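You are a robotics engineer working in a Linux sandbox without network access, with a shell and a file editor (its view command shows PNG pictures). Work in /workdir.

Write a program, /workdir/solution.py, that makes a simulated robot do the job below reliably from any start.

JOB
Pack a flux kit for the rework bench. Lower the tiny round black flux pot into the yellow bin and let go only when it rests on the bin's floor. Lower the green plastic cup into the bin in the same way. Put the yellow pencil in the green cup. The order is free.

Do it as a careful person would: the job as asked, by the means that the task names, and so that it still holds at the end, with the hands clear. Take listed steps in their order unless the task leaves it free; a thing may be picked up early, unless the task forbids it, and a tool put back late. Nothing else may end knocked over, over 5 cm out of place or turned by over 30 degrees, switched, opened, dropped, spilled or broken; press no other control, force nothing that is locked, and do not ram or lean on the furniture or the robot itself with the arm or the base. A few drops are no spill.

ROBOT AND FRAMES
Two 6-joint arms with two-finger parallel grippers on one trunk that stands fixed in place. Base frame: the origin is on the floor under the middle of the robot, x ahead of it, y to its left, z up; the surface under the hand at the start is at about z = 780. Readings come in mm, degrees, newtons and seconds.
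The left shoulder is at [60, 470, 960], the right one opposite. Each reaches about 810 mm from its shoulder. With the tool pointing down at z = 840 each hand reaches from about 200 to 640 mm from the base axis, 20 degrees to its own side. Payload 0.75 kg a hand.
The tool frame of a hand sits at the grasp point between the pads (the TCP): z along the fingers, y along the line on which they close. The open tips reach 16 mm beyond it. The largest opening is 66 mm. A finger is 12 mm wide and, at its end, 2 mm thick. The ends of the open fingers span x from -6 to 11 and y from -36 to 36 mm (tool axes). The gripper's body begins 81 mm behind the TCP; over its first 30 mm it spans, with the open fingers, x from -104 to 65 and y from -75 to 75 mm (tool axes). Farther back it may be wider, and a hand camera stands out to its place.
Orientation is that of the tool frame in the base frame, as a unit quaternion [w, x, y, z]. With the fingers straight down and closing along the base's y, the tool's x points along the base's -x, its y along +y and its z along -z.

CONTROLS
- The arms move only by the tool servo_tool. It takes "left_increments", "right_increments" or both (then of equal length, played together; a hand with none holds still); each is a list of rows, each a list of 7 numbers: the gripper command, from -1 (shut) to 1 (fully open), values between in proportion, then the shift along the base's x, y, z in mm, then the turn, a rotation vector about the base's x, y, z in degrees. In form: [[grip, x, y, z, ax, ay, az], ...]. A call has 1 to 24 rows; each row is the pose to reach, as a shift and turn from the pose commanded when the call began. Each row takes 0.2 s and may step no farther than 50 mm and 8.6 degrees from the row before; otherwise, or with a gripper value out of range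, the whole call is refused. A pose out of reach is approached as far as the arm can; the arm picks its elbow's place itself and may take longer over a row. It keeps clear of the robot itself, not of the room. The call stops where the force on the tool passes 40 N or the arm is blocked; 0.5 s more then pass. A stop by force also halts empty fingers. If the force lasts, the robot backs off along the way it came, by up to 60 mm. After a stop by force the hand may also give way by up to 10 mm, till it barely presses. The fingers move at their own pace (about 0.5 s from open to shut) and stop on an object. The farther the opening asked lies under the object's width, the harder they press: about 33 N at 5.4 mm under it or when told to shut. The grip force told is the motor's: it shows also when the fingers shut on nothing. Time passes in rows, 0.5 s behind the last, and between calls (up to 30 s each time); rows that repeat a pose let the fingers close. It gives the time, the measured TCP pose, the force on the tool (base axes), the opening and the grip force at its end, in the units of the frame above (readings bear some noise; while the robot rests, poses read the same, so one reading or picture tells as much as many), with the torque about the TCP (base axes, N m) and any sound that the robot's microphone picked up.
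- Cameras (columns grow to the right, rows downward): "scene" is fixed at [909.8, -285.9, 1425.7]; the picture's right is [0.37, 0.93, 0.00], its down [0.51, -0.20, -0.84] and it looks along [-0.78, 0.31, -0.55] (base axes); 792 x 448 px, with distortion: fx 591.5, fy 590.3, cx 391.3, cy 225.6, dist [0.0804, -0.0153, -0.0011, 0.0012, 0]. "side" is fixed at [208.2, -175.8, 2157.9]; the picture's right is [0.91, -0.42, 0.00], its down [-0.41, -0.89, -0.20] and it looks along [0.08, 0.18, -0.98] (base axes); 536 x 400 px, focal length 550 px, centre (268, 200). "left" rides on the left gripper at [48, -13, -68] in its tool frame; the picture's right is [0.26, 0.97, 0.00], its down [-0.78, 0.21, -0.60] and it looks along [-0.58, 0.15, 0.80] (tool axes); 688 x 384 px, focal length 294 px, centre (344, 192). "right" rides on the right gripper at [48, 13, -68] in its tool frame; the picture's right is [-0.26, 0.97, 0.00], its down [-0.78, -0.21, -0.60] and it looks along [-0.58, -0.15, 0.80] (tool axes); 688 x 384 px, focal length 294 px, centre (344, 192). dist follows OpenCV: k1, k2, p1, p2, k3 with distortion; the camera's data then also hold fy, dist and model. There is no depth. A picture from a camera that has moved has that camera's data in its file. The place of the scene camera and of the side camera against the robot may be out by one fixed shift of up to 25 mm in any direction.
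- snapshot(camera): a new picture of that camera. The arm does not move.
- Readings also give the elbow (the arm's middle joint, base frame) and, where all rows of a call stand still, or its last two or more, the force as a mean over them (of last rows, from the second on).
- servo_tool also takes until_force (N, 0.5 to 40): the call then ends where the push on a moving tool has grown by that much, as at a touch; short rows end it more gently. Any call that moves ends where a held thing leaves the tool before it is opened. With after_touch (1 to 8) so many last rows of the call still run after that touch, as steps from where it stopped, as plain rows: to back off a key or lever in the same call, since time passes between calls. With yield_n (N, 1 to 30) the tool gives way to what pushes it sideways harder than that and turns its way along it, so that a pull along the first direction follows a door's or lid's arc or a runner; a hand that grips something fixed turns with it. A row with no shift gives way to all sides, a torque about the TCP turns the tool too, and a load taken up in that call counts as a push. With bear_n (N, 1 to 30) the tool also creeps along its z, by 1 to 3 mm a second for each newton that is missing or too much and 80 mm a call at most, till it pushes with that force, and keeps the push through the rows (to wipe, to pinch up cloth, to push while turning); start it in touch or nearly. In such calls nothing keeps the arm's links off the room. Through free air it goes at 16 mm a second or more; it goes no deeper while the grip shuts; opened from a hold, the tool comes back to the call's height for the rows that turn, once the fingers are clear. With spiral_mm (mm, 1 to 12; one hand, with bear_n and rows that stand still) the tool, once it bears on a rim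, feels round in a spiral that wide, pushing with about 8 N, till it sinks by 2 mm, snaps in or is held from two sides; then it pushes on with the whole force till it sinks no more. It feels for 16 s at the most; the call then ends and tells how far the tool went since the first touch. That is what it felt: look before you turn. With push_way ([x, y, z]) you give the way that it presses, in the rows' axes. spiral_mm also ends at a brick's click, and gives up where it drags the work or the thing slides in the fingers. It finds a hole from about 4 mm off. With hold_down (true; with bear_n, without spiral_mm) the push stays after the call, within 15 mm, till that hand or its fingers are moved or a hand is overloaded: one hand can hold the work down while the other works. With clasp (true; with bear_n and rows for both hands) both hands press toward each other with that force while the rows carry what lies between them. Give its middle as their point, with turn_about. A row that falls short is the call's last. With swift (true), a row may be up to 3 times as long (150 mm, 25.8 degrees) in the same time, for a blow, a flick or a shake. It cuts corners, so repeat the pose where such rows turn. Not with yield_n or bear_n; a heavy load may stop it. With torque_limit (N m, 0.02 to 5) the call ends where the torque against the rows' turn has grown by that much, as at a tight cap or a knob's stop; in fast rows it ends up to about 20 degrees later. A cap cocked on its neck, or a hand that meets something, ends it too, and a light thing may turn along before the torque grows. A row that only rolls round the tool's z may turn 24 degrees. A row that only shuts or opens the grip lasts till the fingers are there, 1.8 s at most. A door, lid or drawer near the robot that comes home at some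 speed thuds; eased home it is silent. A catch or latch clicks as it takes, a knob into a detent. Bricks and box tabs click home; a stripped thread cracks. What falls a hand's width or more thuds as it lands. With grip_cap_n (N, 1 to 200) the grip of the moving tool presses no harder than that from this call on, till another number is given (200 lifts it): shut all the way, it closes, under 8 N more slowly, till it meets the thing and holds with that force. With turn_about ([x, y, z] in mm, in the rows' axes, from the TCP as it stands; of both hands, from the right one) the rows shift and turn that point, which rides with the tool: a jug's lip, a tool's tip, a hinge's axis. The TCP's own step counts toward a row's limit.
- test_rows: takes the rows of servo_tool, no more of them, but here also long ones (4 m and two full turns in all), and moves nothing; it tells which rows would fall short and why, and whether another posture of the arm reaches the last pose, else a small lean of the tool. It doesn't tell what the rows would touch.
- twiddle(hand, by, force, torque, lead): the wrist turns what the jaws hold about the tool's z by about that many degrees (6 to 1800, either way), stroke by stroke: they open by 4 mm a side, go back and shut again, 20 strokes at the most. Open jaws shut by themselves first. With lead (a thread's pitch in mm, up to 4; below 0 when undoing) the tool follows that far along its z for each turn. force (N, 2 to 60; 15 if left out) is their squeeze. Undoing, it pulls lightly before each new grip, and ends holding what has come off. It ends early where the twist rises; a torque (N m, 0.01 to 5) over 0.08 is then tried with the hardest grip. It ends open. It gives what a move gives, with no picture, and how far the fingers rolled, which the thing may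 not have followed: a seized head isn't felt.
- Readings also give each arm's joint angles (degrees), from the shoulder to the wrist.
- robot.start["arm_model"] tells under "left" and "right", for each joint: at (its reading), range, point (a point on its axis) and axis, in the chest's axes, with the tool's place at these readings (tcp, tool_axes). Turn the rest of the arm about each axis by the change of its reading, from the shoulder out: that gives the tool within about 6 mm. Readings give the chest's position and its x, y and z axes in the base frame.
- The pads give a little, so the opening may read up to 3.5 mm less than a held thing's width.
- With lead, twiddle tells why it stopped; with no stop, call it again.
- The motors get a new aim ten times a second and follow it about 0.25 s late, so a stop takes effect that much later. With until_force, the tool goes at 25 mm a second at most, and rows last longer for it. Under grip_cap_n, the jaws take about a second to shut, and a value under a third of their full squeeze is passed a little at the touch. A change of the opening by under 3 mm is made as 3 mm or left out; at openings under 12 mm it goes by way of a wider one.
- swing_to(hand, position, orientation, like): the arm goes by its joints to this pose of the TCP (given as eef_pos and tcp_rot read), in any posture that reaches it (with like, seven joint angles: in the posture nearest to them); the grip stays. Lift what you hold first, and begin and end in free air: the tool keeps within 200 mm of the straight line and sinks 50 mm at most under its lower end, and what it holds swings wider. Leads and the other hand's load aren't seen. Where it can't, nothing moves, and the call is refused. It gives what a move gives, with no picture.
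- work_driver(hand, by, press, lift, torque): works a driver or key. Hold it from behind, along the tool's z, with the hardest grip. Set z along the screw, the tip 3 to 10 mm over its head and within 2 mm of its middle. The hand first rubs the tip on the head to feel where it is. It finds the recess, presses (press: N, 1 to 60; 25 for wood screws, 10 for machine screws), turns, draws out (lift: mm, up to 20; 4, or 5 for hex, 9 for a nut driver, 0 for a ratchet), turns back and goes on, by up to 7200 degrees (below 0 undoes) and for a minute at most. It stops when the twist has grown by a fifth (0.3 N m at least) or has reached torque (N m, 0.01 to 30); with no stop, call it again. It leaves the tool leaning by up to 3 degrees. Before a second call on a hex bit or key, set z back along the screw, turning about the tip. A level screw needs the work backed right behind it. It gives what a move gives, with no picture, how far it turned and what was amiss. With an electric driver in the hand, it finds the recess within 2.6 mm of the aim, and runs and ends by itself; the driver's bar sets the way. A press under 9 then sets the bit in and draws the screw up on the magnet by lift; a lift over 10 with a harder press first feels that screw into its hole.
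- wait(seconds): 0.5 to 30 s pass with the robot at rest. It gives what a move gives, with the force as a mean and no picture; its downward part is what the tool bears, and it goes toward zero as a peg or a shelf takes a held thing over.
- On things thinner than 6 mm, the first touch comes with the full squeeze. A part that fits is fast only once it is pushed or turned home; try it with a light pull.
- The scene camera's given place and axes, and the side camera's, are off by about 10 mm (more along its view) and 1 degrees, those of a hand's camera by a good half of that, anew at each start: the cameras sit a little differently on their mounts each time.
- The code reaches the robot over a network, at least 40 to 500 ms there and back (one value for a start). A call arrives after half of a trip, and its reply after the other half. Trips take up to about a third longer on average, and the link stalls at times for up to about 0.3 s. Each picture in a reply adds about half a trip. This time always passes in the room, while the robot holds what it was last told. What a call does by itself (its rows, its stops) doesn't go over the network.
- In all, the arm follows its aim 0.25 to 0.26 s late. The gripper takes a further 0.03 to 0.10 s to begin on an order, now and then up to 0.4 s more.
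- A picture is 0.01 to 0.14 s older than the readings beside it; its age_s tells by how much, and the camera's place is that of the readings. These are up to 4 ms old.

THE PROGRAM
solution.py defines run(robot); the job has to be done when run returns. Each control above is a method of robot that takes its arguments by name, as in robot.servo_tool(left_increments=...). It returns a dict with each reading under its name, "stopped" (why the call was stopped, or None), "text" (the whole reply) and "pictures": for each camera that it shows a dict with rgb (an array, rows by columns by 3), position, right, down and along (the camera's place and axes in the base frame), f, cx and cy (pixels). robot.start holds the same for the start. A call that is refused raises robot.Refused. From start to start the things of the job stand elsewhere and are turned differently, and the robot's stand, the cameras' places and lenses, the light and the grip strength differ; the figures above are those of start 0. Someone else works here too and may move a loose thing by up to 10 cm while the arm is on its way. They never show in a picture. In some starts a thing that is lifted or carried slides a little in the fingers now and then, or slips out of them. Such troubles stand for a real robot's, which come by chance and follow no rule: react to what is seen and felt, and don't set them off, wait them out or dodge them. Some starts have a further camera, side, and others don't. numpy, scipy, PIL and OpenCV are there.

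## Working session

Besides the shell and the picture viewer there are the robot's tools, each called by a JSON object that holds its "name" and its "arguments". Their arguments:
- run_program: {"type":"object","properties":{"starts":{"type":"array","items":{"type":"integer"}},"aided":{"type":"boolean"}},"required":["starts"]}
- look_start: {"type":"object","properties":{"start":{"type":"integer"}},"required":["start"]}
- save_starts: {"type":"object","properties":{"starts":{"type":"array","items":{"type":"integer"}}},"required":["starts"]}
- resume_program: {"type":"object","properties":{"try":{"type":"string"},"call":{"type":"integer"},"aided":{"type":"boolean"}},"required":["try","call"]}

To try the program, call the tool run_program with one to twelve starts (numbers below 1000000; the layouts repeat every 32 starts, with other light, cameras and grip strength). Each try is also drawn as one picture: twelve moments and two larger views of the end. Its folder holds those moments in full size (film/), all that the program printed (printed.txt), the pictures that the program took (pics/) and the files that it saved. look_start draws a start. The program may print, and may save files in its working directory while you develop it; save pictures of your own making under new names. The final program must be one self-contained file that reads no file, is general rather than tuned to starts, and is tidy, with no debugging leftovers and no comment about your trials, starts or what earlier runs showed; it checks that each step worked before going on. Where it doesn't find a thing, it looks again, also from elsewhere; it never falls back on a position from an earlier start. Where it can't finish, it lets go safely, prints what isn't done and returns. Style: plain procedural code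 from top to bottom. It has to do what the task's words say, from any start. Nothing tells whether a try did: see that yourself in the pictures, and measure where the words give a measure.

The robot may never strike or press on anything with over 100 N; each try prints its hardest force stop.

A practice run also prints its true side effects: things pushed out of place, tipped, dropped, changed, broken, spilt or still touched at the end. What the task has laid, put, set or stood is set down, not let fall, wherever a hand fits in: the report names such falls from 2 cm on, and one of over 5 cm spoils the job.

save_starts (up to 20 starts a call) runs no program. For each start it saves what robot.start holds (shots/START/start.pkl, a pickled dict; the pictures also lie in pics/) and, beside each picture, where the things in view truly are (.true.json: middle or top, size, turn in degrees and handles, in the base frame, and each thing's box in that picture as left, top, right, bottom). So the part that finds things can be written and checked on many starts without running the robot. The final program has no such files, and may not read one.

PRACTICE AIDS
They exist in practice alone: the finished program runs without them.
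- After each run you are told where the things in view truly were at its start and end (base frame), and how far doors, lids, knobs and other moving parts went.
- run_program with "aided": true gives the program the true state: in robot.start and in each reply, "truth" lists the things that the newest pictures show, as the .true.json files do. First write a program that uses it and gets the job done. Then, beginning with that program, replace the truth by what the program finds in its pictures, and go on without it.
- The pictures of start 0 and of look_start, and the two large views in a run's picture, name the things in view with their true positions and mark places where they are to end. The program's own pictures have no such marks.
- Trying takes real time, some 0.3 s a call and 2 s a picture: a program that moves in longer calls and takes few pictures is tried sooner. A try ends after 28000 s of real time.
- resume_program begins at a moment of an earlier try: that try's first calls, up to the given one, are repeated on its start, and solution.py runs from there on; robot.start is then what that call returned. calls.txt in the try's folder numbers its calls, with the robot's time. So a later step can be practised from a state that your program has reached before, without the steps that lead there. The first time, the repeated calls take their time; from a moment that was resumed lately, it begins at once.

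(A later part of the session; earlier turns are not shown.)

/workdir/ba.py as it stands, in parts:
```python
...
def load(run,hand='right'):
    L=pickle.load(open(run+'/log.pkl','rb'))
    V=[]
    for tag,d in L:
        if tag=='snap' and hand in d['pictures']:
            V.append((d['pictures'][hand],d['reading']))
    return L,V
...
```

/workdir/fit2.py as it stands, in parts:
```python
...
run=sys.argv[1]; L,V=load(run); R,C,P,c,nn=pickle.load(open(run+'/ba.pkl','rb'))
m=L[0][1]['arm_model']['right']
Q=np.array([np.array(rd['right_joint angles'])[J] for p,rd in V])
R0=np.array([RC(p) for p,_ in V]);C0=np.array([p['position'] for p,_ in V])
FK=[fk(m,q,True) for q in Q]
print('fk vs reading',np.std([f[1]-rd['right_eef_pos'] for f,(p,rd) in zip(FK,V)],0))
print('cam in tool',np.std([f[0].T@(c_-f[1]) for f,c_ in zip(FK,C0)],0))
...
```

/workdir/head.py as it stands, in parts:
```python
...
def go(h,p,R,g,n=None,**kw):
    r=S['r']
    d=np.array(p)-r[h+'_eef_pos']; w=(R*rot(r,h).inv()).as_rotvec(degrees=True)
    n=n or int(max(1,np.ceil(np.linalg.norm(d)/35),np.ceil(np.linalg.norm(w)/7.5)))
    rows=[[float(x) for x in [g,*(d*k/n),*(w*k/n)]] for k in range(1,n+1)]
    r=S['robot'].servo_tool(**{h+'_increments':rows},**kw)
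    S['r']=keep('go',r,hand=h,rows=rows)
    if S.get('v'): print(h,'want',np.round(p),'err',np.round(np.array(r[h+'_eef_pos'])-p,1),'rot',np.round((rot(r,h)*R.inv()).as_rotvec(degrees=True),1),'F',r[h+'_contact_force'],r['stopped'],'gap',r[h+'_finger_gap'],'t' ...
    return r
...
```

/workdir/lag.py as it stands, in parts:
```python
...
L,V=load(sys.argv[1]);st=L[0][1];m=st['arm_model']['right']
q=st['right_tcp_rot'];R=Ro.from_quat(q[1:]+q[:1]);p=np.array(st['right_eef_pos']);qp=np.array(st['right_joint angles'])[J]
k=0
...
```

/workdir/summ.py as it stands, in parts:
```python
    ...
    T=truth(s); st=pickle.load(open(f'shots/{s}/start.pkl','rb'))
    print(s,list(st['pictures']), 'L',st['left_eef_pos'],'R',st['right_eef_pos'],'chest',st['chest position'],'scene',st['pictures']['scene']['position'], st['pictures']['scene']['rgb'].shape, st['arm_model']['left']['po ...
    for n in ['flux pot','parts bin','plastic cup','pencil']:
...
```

```bash
mkdir -p /workdir/src; cd /workdir; cat > src/a_core.py <<'E'
"""Pack a flux kit: flux pot and green cup into the yellow bin, pencil into the cup.

Units are mm and degrees, in the base frame. A pose is a pair (rotation matrix, position).
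"""
import itertools

import cv2
import numpy as np
from scipy.optimize import least_squares
from scipy.spatial.transform import Rotation

HANDS = ("right", "left")
JOINTS = [0, 1, 3, 4, 5, 6]          # the six real joints among the seven that are read
DOWN = np.diag([1.0, -1.0, -1.0])    # fingers down, hand camera on the side away from the robot
UP = np.array([0.0, 0.0, 1.0])
TABLE = 780.0
MAX_GAP = 66.0

arms = {}     # per hand: link lengths, limits, calibration, last grip command
state = {}    # the robot and its latest reply
views = []    # every hand-camera picture taken so far
world = {}    # where the things were last seen


# ---------------------------------------------------------------- kinematics

def turn(axis, degrees):
    """Rotation matrices about the x, y or z axis; degrees may be an array."""
    vector = np.radians(np.asarray(degrees, float))[..., None] * np.eye(3)["xyz".index(axis)]
    return Rotation.from_rotvec(vector.reshape(-1, 3)).as_matrix().reshape(vector.shape + (3,))


def facing(yaw, pitch=0.0, roll=0.0):
    """Tool orientation: fingers down, leaning back by pitch about the closing line, turned by yaw."""
    return turn("z", yaw) @ turn("y", pitch) @ turn("x", roll) @ np.diag([-1.0, 1.0, -1.0])


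def unit(vector):
    return vector / np.linalg.norm(vector, axis=-1, keepdims=True)


def heading(degrees):
    return turn("z", degrees)[..., 0]


def read_arm(start, hand):
    model = start["arm_model"][hand]
    point = np.array(model["point"])
    upper = point[3] - point[1]
    return {"sign": model["axis"][0][2],
            "shoulder": point[1] + np.round(start["chest position"]),
            "upper": np.linalg.norm(upper),
            "bend": np.degrees(np.arccos(unit(upper)[2])) - model["at"][1],
            "fore": np.linalg.norm(point[5] - point[3]),
            "hand": np.linalg.norm(model["tcp"] - point[5]),
            "limits": np.array(model["range"])[JOINTS],
            "offsets": np.zeros(6), "mount": np.zeros(6), "grip": 1.0}


def forward(hand, joints):
    """Tool poses for joint angles."""
    arm, q = arms[hand], np.moveaxis(np.asarray(joints, float), -1, 0)
    plane = turn("z", arm["sign"] * q[0])
    upper = plane @ turn("y", q[1] + arm["bend"])
    fore = plane @ turn("y", q[1] + q[2] - 90)
    tool = fore @ turn("x", arm["sign"] * q[3]) @ turn("y", q[4]) @ turn("x", arm["sign"] * q[5]) @ turn("y", 90)
    return tool, (arm["shoulder"] + arm["upper"] * upper[..., 2] + arm["fore"] * fore[..., 0]
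                  + arm["hand"] * tool[..., 2])


def inverse(hand, rotation, position):
    """Joint angles for tool poses, and the room left to the limits of joints and reach."""
    arm = arms[hand]
    wrist = position - arm["hand"] * rotation[..., 2] - arm["shoulder"]
    span, a, b = np.linalg.norm(wrist, axis=-1), arm["upper"], arm["fore"]
    azimuth = np.degrees(np.arctan2(wrist[..., 1], wrist[..., 0]))
    lean = np.degrees(np.arccos(wrist[..., 2] / span)
                      - np.arccos(np.clip((a * a + span ** 2 - b * b) / (2 * a * span), -1, 1)))
    fold = np.degrees(np.arccos(np.clip((span ** 2 - a * a - b * b) / (2 * a * b), -1, 1)))
    fore = turn("z", azimuth) @ turn("y", lean + fold - 90)
    m = np.swapaxes(fore, -1, -2) @ rotation @ turn("y", -90)
    joints = np.stack([arm["sign"] * azimuth, lean - arm["bend"], fold + arm["bend"],
                       arm["sign"] * np.degrees(np.arctan2(m[..., 1, 0], -m[..., 2, 0])),
                       np.degrees(np.arccos(np.clip(m[..., 0, 0], -1, 1))),
                       arm["sign"] * np.degrees(np.arctan2(m[..., 0, 1], m[..., 0, 2]))], -1)
    read = joints - arm["offsets"]
    room = np.minimum(read - arm["limits"][:, 0], arm["limits"][:, 1] - read).min(-1)
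    return joints, np.minimum.reduce([room, joints[..., 4] - 15, (a + b - span) / 2])


def corrected(hand, joints, rotation, position, offsets):
    """Poses reckoned from the motors, moved to where the joints' zero offsets truly put them."""
    told_rotation, told_position = forward(hand, joints)
    true_rotation, true_position = forward(hand, joints + offsets)
    change = true_rotation @ np.swapaxes(told_rotation, -1, -2)
    return change @ rotation, true_position + np.einsum("...ij,...j->...i", change, position - told_position)


def read_joints(hand):
    return np.array(state["reply"][hand + "_joint angles"])[JOINTS]


def read_pose(hand):
    w, x, y, z = state["reply"][hand + "_tcp_rot"]
    return Rotation.from_quat([x, y, z, w]).as_matrix(), np.array(state["reply"][hand + "_eef_pos"])


def tool_pose(hand):
    return corrected(hand, read_joints(hand), *read_pose(hand), arms[hand]["offsets"])


def finger_gap(hand):
    return state["reply"][hand + "_finger_gap"]
E
sed -i '/^DOWN = /d' src/a_core.py
cat > t1.py <<'E'
exec(open('src/a_core.py').read())
import pickle
np.set_printoptions(precision=2,suppress=True,linewidth=200)
for run in ('runs/003_start3','runs/004_start4'):
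    L=pickle.load(open(run+'/log.pkl','rb'));st=L[0][1]
    for h in HANDS: arms[h]=read_arm(st,h); print(arms[h])
    E=[]
    for tag,d in L:
        if tag=='snap':continue
        state['reply']=d
        for h in HANDS:
            R,p=forward(h,read_joints(h));R2,p2=read_pose(h);q,room=inverse(h,R,p)
            E.append([*(p-p2),*Rotation.from_matrix(R@R2.T).as_rotvec(degrees=True),np.abs(q-read_joints(h)).max()])
    print(np.mean(E,0),np.abs(E).max(0))
print(facing(0,20)[:,2],facing(90,0)[:,0])
import glob
print([ (s,pickle.load(open(f'shots/{s}/start.pkl','rb'))['arm_model']['right']['at'][1]) for s in range(20)])
E
python3 t1.py
```

```text
{'sign': 1.0, 'shoulder': array([  60., -470.,  960.]), 'upper': np.float64(305.8429825907405), 'bend': np.float64(11.23122621130846), 'fore': np.float64(300.01373301900696), 'hand': np.float64(199.71564785965072), 'limits': array([[-175.,  175.],
       [-104.,   70.],
       [   2.,  178.],
       [-175.,  175.],
       [-105.,  126.],
       [-175.,  175.]]), 'offsets': array([0., 0., 0., 0., 0., 0.]), 'mount': array([0., 0., 0., 0., 0., 0.]), 'grip': 1.0}
{'sign': -1.0, 'shoulder': array([ 60., 470., 960.]), 'upper': np.float64(305.8970251571597), 'bend': np.float64(11.219701281218196), 'fore': np.float64(299.97609904790744), 'hand': np.float64(199.7159482865602), 'limits': array([[-175.,  175.],
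       [-104.,   70.],
       [   2.,  178.],
       [-175.,  175.],
       [-105.,  126.],
       [-175.,  175.]]), 'offsets': array([0., 0., 0., 0., 0., 0.]), 'mount': array([0., 0., 0., 0., 0., 0.]), 'grip': 1.0}
[-0.09 -0.06  0.02 -0.    0.01 -0.04  0.  ] [0.53 0.38 0.72 0.17 0.19 0.16 0.  ]
{'sign': 1.0, 'shoulder': array([  60., -470.,  960.]), 'upper': np.float64(305.8727840132234), 'bend': np.float64(11.224565714489183), 'fore': np.float64(300.0156995892048), 'hand': np.float64(199.7149218260869), 'limits': array([[-175.,  175.],
       [-104.,   70.],
       [   2.,  178.],
       [-175.,  175.],
       [-105.,  126.],
       [-175.,  175.]]), 'offsets': array([0., 0., 0., 0., 0., 0.]), 'mount': array([0., 0., 0., 0., 0., 0.]), 'grip': 1.0}
{'sign': -1.0, 'shoulder': array([ 60., 470., 960.]), 'upper': np.float64(305.90008172604337), 'bend': np.float64(11.226467246358695), 'fore': np.float64(299.98554965197906), 'hand': np.float64(199.81744168115054), 'limits': array([[-175.,  175.],
       [-104.,   70.],
       [   2.,  178.],
       [-175.,  175.],
       [-105.,  126.],
       [-175.,  175.]]), 'offsets': array([0., 0., 0., 0., 0., 0.]), 'mount': array([0., 0., 0., 0., 0., 0.]), 'grip': 1.0}
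[-0.03  0.04 -0.04  0.03 -0.    0.02  0.  ] [0.65 0.55 0.87 0.2  0.16 0.19 0.  ]
[-0.34  0.   -0.94] [-0. -1.  0.]
[(0, 27.63), (1, 10.4), (2, 11.81), (3, 9.04), (4, 15.08), (5, 8.65), (6, 13.49), (7, 10.98), (8, 12.7), (9, 21.67), (10, 6.65), (11, 23.03), (12, 13.1), (13, 8.44), (14, 18.66), (15, 9.51), (16, 20.25), (17, 17.11), (18, 18.93), (19, 8.63)]
```

```bash
cd /workdir; cat > src/b_cam.py <<'E'


# ---------------------------------------------------------------- hand cameras and self-calibration

# Cross-sections of a finger: z along the tool, half width in x, inner and outer face from the pad plane.
FINGER = np.array([[16, 6, 0, 2.5], [-8, 15, 1, 14], [-34, 29, 2, 27], [-46, 29, 3, 29], [-72, 20, 3, 27]])


def finger_corners(gap, side):
    return np.array([[x, side * (gap / 2 + y), z] for z, half, *faces in FINGER
                     for x in (-half, half) for y in faces])


def camera_pose(view, calibration=None):
    """True pose of the camera of a view; its columns are the picture's right, down and along."""
    arm = arms[view["hand"]]
    offsets, mount = calibration or (arm["offsets"], arm["mount"])
    rotation, position = corrected(view["hand"], view["joints"], *view["told"], offsets)
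    seat = Rotation.from_rotvec(mount[:3], degrees=True).as_matrix()
    return rotation @ seat, position + rotation @ mount[3:]


def project(view, points):
    """Pixels of base-frame points, and their depths."""
    rotation, position = view["pose"]
    local = (points - position) @ rotation
    return local[..., :2] / np.maximum(local[..., 2:], 5.0) * view["f"] + view["centre"], local[..., 2]


def outline_mask(view, points, grow=0):
    """Pixels covered by the convex hull of base-frame points."""
    mask = np.zeros(view["rgb"].shape[:2], np.uint8)
    pixels, depth = project(view, points)
    if (depth > 5).any():
        hull = cv2.convexHull(np.round(np.clip(pixels, -6000, 6000) * 8).astype(np.int32))
        cv2.fillConvexPoly(mask, hull, 1, shift=3)
    if grow:
        mask = cv2.dilate(mask, cv2.getStructuringElement(cv2.MORPH_ELLIPSE, (2 * grow + 1,) * 2))
    return mask > 0


def place_view(view, margin=7):
    """Works out where a view was taken from and which of its pixels the fingers leave free."""
    hand = view["hand"]
    view["pose"] = camera_pose(view)
    view["tool"] = rotation, position = corrected(hand, view["joints"], *view["read"], arms[hand]["offsets"])
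    left, right = (outline_mask(view, position + finger_corners(view["gap"], side) @ rotation.T, margin)
                   for side in (-1, 1))
    view["free"] = ~(left | right)


def make_view(hand, picture):
    view = {"hand": hand, "rgb": np.asarray(picture["rgb"], np.uint8), "f": picture["f"],
            "centre": np.array([picture["cx"], picture["cy"]]) - 0.5,
            "told": (np.array([picture["right"], picture["down"], picture["along"]]).T,
                     np.array(picture["position"])),
            "joints": read_joints(hand), "read": read_pose(hand), "gap": finger_gap(hand)}
    place_view(view)
    return view


def match_views(group):
    """Rows of (view, other view, x, y, other x, other y): sight lines to one spot, in camera axes."""
    sift, matcher = cv2.SIFT_create(1500, contrastThreshold=0.012), cv2.BFMatcher()
    spots = []
    for view in group:
        free = cv2.erode(view["free"].astype(np.uint8), np.ones((25, 25), np.uint8))
        keys, notes = sift.detectAndCompute(cv2.cvtColor(view["rgb"], cv2.COLOR_RGB2GRAY), free)
        pixels = np.array([key.pt for key in keys]).reshape(-1, 2) - 0.25
        spots.append(((pixels - view["centre"]) / view["f"], notes))
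    rows = [np.zeros((0, 6))]
    for (i, (here, notes)), (j, (there, others)) in itertools.combinations(enumerate(spots), 2):
        if min(len(here), len(there)) < 12:
            continue
        pairs = np.array([(best.queryIdx, best.trainIdx) for best, second in matcher.knnMatch(notes, others, k=2)
                          if best.distance < 0.75 * second.distance])
        if len(pairs) < 12:
            continue
        a, b = here[pairs[:, 0]], there[pairs[:, 1]]
        _, fits = cv2.findEssentialMat(a, b, np.eye(3), cv2.RANSAC, 0.999, 1.2 / group[i]["f"])
        if fits is not None and fits.sum() >= 10:
            rows.append(np.c_[np.tile([i, j], (len(a), 1)), a, b][fits.ravel() > 0])
    return np.vstack(rows)


def calibrate(hand, group):
    """Fits the joints' zero offsets and the camera's seat so that the sight lines of all views meet,
    and meet on the table where they show it. Returns the number of matches that bear this out."""
    arm, matches = arms[hand], match_views(group)
    if len(matches) < 60:
        return 0
    which = matches[:, :2].astype(int).T
    sights = unit(np.stack([np.c_[matches[:, k:k + 2], np.ones(len(matches))] for k in (2, 4)]))
    stack = {"hand": hand, "joints": np.array([view["joints"] for view in group]),
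             "told": [np.array([view["told"][k] for view in group]) for k in (0, 1)]}
    spread = np.array([0.6, 0.6, 3, 3, 3, 0.4, 0.4, 0.4, 5, 5, 5, 0.5])

    def misses(x):
        rotation, position = camera_pose(stack, (np.r_[arm["offsets"][0], x[:5]], x[5:11]))
        (a, b), (p, q) = np.einsum("knij,knj->kni", rotation[which], sights), position[which]
        normal = np.cross(a, b)
        square = np.maximum((normal ** 2).sum(1), 1e-6)
        s, t = ((np.cross(q - p, d) * normal).sum(1) / square for d in (b, a))
        pixel = np.maximum(np.hypot(s, t), 150.0) / group[0]["f"]
        height = (p + s[:, None] * a + q + t[:, None] * b)[:, 2] / 2 - TABLE - x[11]
        return ((q - p) * normal).sum(1) / np.sqrt(square) / pixel, height, np.sqrt(square) / pixel

    def residuals(x, flat, scale):
        miss, height, weight = misses(x)
        pixels = np.r_[miss, (height * weight)[flat]]
        return np.r_[np.sign(pixels) * scale * np.sqrt(np.log1p((pixels / scale) ** 2)), 2 * x / spread]

    x, flat = np.zeros(12), np.zeros(len(matches), bool)
    for scale, band in ((8, 0), (2, 0), (0.8, 8), (0.6, 3), (0.6, 2), (0.6, 0)):
        x = least_squares(residuals, x, args=(flat, scale), x_scale=spread, ftol=1e-5, max_nfev=25).x
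        miss, height, weight = misses(x)
        near = (abs(miss) < 1.5) & (weight > 0.1)
        if band and near.any():
            levels = np.arange(-band, band + 0.1, 0.5) if band > 3 else np.zeros(1)
            level = max(levels, key=lambda z: (abs(height[near] - z) < 2.0).sum())
            flat = near & (abs(height - level) < min(band, 3))
    arm["offsets"], arm["mount"] = np.r_[arm["offsets"][0], x[:5]], x[5:11]
    state["debug"] = (x, len(matches), flat.sum(), np.median(abs(miss)))
    for view in views:
        if view["hand"] == hand:
            place_view(view)
    return int((abs(miss) < 1).sum())
E
cat > dev.py <<'E'
import glob,pickle,time,sys,json
for _f in sorted(glob.glob('/workdir/src/*.py')): exec(compile(open(_f).read(),_f,'exec'))
np.set_printoptions(precision=2,suppress=True,linewidth=200)
def load_old(run):
    L=pickle.load(open(run+'/log.pkl','rb'));st=L[0][1];views.clear();world.clear()
    for h in HANDS: arms[h]=read_arm(st,h)
    for tag,d in L:
        if tag=='snap':
            for h in HANDS:
                if h in d['pictures']:
                    state['reply']=d['reading'];views.append(make_view(h,d['pictures'][h]))
    return L
def tile(ims,cols,out='v/a.png',scale=1):
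    ims=[cv2.resize(i,None,fx=scale,fy=scale,interpolation=cv2.INTER_AREA if scale<1 else cv2.INTER_CUBIC) if scale!=1 else i for i in ims]
    ims=[np.dstack([i]*3) if i.ndim==2 else i for i in ims]
    h=max(i.shape[0] for i in ims);w=max(i.shape[1] for i in ims);rows=(len(ims)+cols-1)//cols
    M=np.zeros((rows*h,cols*w,3),np.uint8)
    for k,i in enumerate(ims): M[k//cols*h:k//cols*h+i.shape[0],k%cols*w:k%cols*w+i.shape[1]]=i
    cv2.imwrite(out,M[...,::-1])
E
cat > t2.py <<'E'
from dev import *
for run in ('runs/003_start0','runs/003_start3'):
    load_old(run)
    for sel in (range(0,36,2),range(0,8),range(8,16),range(16,24),range(24,32),range(0,36,5)):
        t=time.time();n=calibrate('right',[views[i] for i in sel]);print(n,*state['debug'],round(time.time()-t,1))
E
python3 t2.py
```

```text
3735 [-0.06 -0.26  4.46  0.67  2.95 -0.09 -0.09 -0.02  3.72 -1.38 -9.34  0.11] 4321 706 0.2132867115990582 34.5
662 [-0.26 -0.14  4.44  0.55  2.85 -0.01 -0.06 -0.    3.32 -1.32 -7.25 -0.04] 764 159 0.19842027119218036 7.1
620 [-0.05 -0.06  4.42  0.53  2.89 -0.02  0.03  0.06  2.76 -1.3  -6.09  0.1 ] 741 146 0.25677743363329303 6.4
470 [-0.12 -0.3   4.32  0.62  2.8   0.13 -0.01  0.04  3.04 -1.52 -4.56 -0.02] 575 87 0.28426572791737753 8.1
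1054 [-0.31  0.06  4.44  0.38  2.95 -0.14 -0.09 -0.02  4.06 -2.61 -7.49 -0.  ] 1143 119 0.1851725303900337 6.3
473 [-0.02 -0.19  4.43  0.68  3.08  0.   -0.02  0.03  2.93 -1.72 -5.88  0.02] 582 90 0.2685977468223851 9.4
2567 [ 0.23 -0.32 -0.11 -2.59  1.    0.33  0.26  0.22 -0.04  3.14  0.01  0.05] 3359 230 0.2825797760728558 33.9
587 [ 0.08 -0.28 -0.1  -2.56  0.94  0.3   0.2   0.17  0.4   2.71  0.54  0.01] 682 70 0.22120553026389864 7.4
478 [-0.01 -0.13 -0.02 -2.7   1.03  0.15  0.17  0.14  1.23  1.81 -0.52  0.02] 645 42 0.3266155678254719 9.4
313 [-0.03 -0.09 -0.12 -2.61  0.66  0.02  0.08  0.06  1.26  0.8  -0.55  0.  ] 454 18 0.36929728767445685 11.8
667 [ 0.16 -0.21  0.05 -2.67  1.14  0.17  0.26  0.21 -0.06  1.7   1.37  0.03] 812 57 0.24807926216308537 6.4
264 [-0.15 -0.29 -0.09 -2.43  0.69  0.18  0.11  0.09  0.87  1.2  -1.25  0.01] 353 11 0.3471885601074992 11.0
```

```bash
cd /workdir; cat > t3.py <<'E'
from dev import *
ims=[]
for run,cal in (('runs/003_start0',[-0.06,-0.26,4.46,0.67,2.95,-0.09,-0.09,-0.02,3.72,-1.38,-9.34]),('runs/003_start3',[0.23,-0.32,-0.11,-2.59,1.,0.33,0.26,0.22,-0.04,3.14,0.01])):
    load_old(run);arms['right']['offsets']=np.r_[0,cal[:5]];arms['right']['mount']=np.array(cal[5:])
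    for v in views: place_view(v)
    med=np.percentile(np.array([v['rgb'] for v in views]),70,axis=0).astype(np.uint8)
    im=(255*(med/255.)**0.6).astype(np.uint8);k=3
    big=cv2.resize(im,None,fx=k,fy=k,interpolation=cv2.INTER_CUBIC)
    for s in(-1,1):
        uv=np.mean([project(v,v['tool'][1]+finger_corners(v['gap'],s)@v['tool'][0].T)[0] for v in views],0)
        for u in uv: cv2.circle(big,tuple(((u+0.5)*k).astype(int).tolist()),3,(0,255,0),-1)
    c,_=cv2.findContours(cv2.resize((~views[0]['free']).astype(np.uint8),None,fx=k,fy=k),cv2.RETR_LIST,cv2.CHAIN_APPROX_SIMPLE);cv2.drawContours(big,c,-1,(255,0,0),1)
    ims.append(big[70*k:260*k,30*k:660*k])
tile(ims,1)
E
python3 t3.py
```

```text
(no output)
```

View /workdir/v/a.png

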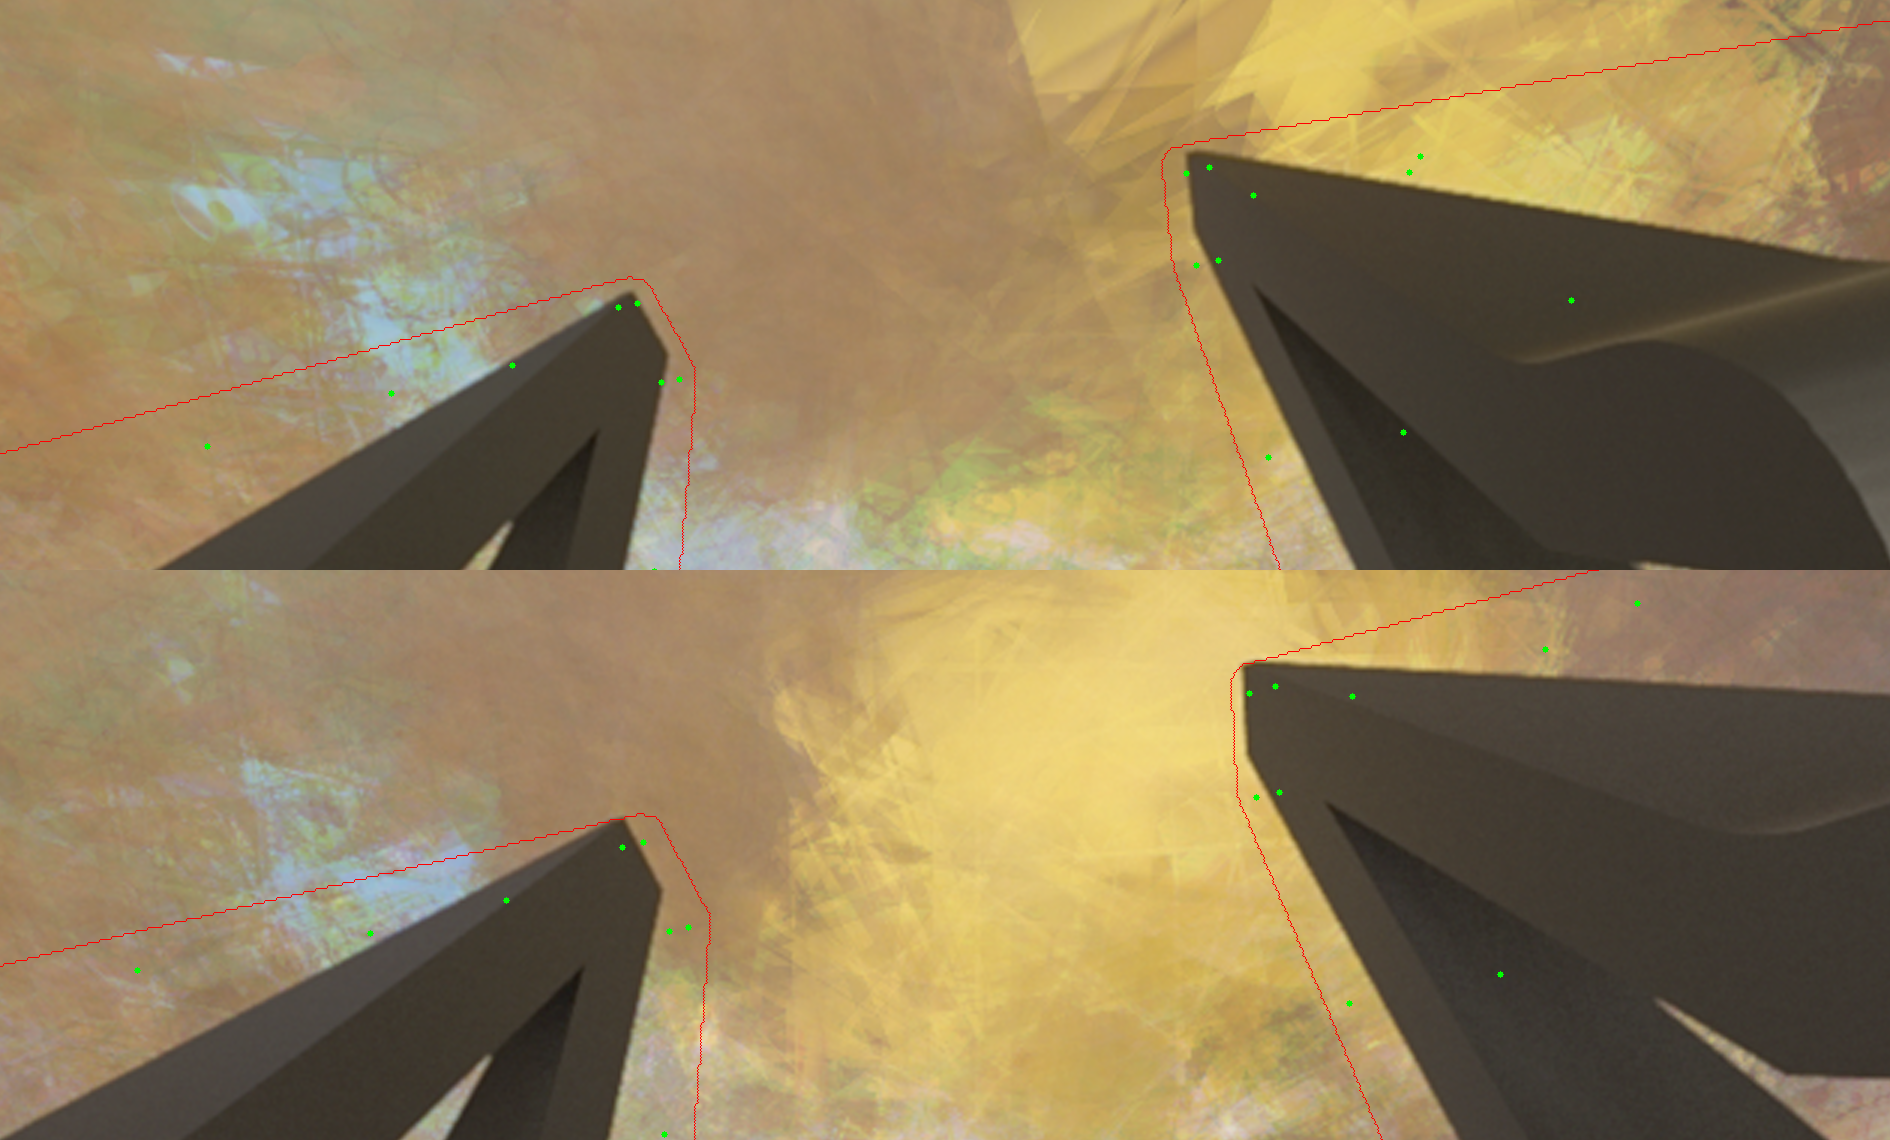

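```bash
cd /workdir; cat > src/c_move.py <<'E'


# ---------------------------------------------------------------- moving

def grip_for(gap):
    return float(np.clip(2 * gap / MAX_GAP - 1, -1, 1))


def servo(hand, rotations, positions, **options):
    """One call that leads the tool through true poses. Returns why it stopped, or None."""
    arm = arms[hand]
    rotation, position = forward(hand, inverse(hand, rotations, positions)[0] - arm["offsets"])
    now_rotation, now_position = read_pose(hand)
    turns = Rotation.from_matrix(rotation @ now_rotation.T).as_rotvec(degrees=True)
    rows = np.c_[np.full(len(turns), arm["grip"]), position - now_position, turns]
    state["reply"] = state["robot"].servo_tool(**{hand + "_increments": np.round(rows, 3).tolist()}, **options)
    return state["reply"]["stopped"]


def path(hand, start, goal, pace=30.0):
    """Row poses on the straight line between two poses; the tool turns the way its joints allow."""
    share = np.linspace(0, 1, 121)[:, None]
    first, last = inverse(hand, *start)[0], inverse(hand, *goal)[0]
    rotations = forward(hand, first + share * (last - first))[0]
    positions = start[1] + share * (goal[1] - start[1])
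    turned = Rotation.from_matrix(rotations[1:] @ np.swapaxes(rotations[:-1], 1, 2)).magnitude()
    shifted = np.linalg.norm(np.diff(positions, axis=0), axis=1)
    rows = np.r_[0, np.cumsum(np.maximum(shifted / pace, np.degrees(turned) / 5.5) + 1e-6)]
    picks = np.searchsorted(rows, np.linspace(0, rows[-1], int(np.ceil(rows[-1])) + 1)[1:] - 1e-9)
    return rotations[picks], positions[picks]


def glide(hand, rotation, position, pace=30.0, **options):
    """Moves to a pose. Returns why it stopped, or None."""
    rotations, positions = path(hand, tool_pose(hand), (rotation, np.asarray(position, float)), pace)
    if len(positions) > 24:
        return (servo(hand, rotations[:20], positions[:20], **options)
                or glide(hand, rotation, position, pace, **options))
    return servo(hand, rotations, positions, **options)


def look(hand):
    """Takes a picture with a hand's camera once the arm has come to rest."""
    state["reply"] = state["robot"].wait(seconds=0.5)
    views.append(make_view(hand, state["robot"].snapshot(camera=hand)["pictures"][hand]))
    return views[-1]


def mirrored(hand, x, y, z, yaw, pitch, roll):
    """A pose given for the right hand, or its mirror image for the left."""
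    side = 1 if hand == "right" else -1
    return facing(side * yaw, pitch, side * roll), np.array([x, side * y, z], float)


PARK = (230, -560, 1100, 0, 0, 0)
SURVEY = [(250, -380, 1050, 0, 22, 0), (420, -380, 1060, 25, 18, -15), (330, -330, 1000, 80, -8, 0),
          (470, -230, 1040, 115, 5, 10), (330, -60, 1030, 40, -18, 0), (280, -130, 1080, 0, 10, 0),
          (400, -130, 1030, -35, 12, 12), (300, -250, 1000, -55, -15, -5), (270, -270, 1010, 10, -22, 10)]
E
cat > devtail.py <<'E'


# ---- development logging
import pickle as _pickle, time as _time
class _Spy:
    def __init__(s, robot):
        s.r=robot; s.start=robot.start; s.Refused=robot.Refused; s.log=[('start',{},robot.start)]
    def __getattr__(s,name):
        def call(**kw):
            try: out=getattr(s.r,name)(**kw)
            except s.r.Refused as e:
                s.log.append((name,kw,'REFUSED '+str(e))); raise
            s.log.append((name,kw,out)); return out
        return call
_run=run
def run(robot):
    spy=_Spy(robot); state['spy']=spy
    try: _run(spy)
    finally:
        _pickle.dump(spy.log,open('log.pkl','wb'))
        _pickle.dump({'arms':arms,'world':world,'notes':state.get('notes')},open('end.pkl','wb'))
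E
cat src/*.py > solution.py; cat >> solution.py <<'E'
def run(robot):
    state.update(robot=robot,reply=robot.start)
    for h in HANDS: arms[h]=read_arm(robot.start,h)
    glide('left',*mirrored('left',*PARK))
    for h in HANDS:
        for s in SURVEY:
            R,p=mirrored(h,*s)
            why=glide(h,R,p)
            if why or np.linalg.norm(tool_pose(h)[1]-p)>20: print(h,s,why,tool_pose(h)[1]-p)
            look(h)
        glide(h,*mirrored(h,*PARK))
E
cat devtail.py >> solution.py
cat >> dev.py <<'E'
def load(run):
    L=pickle.load(open(run+'/log.pkl','rb'));st=L[0][2];views.clear();world.clear()
    for h in HANDS: arms[h]=read_arm(st,h)
    state['reply']=st
    for k,(name,kw,d) in enumerate(L):
        if isinstance(d,str): continue
        if name=='snapshot':
            if kw['camera'] in HANDS: views.append(make_view(kw['camera'],d['pictures'][kw['camera']])); views[-1]['call']=k
        elif 'left_eef_pos' in d: state['reply']=d
    return L
def truth(s):
    T={}
    for f in glob.glob(f'/workdir/shots/{int(s)%32}/pics/*.true.json'):
        for t in json.load(open(f))['things']: T.setdefault(t['name'],t)
    return T
E
python3 - <<'E'
from dev import *
load_old('runs/004_start4')
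for s in SURVEY+[PARK]: print(*inverse('right',*mirrored('right',*s)),inverse('left',*mirrored('left',*s))[1])
E
```

```text
[ 18.77 -14.75 110.51   7.17 105.06  19.36] 20.9417236639747 20.929795934820945
[ 22.45  12.76  76.47 -16.55 107.39  -7.6 ] 18.606314864384373 18.588442799491546
[ 23.01 -11.99 115.11   7.02  72.63 -58.84] 53.36995831628464 53.35657576310378
[ 31.89  34.14  44.13  -3.99 112.24 -83.84] 12.401486424572852 12.367935722427546
[58.98 14.45 78.55 -6.14 70.02 20.21] 50.793983148757434 50.78025961225373
[ 53.16  13.37  69.25   8.21 103.28  54.64] 22.716173201118778 22.69697600028374
[38.97 18.04 73.06 14.85 80.68 73.88] 43.04266023707328 43.02296465728682
[ 50.45   0.21 102.81 -13.05  86.09 108.05] 39.905452149949525 39.89128851603681
[ 46.85 -27.13 129.01  -5.79  54.63  37.28] 39.62692541459228 39.64001665850607
[-27.9  -30.94 111.    -0.    99.94 -27.9 ] 26.06458067173881 26.052157587550525
```

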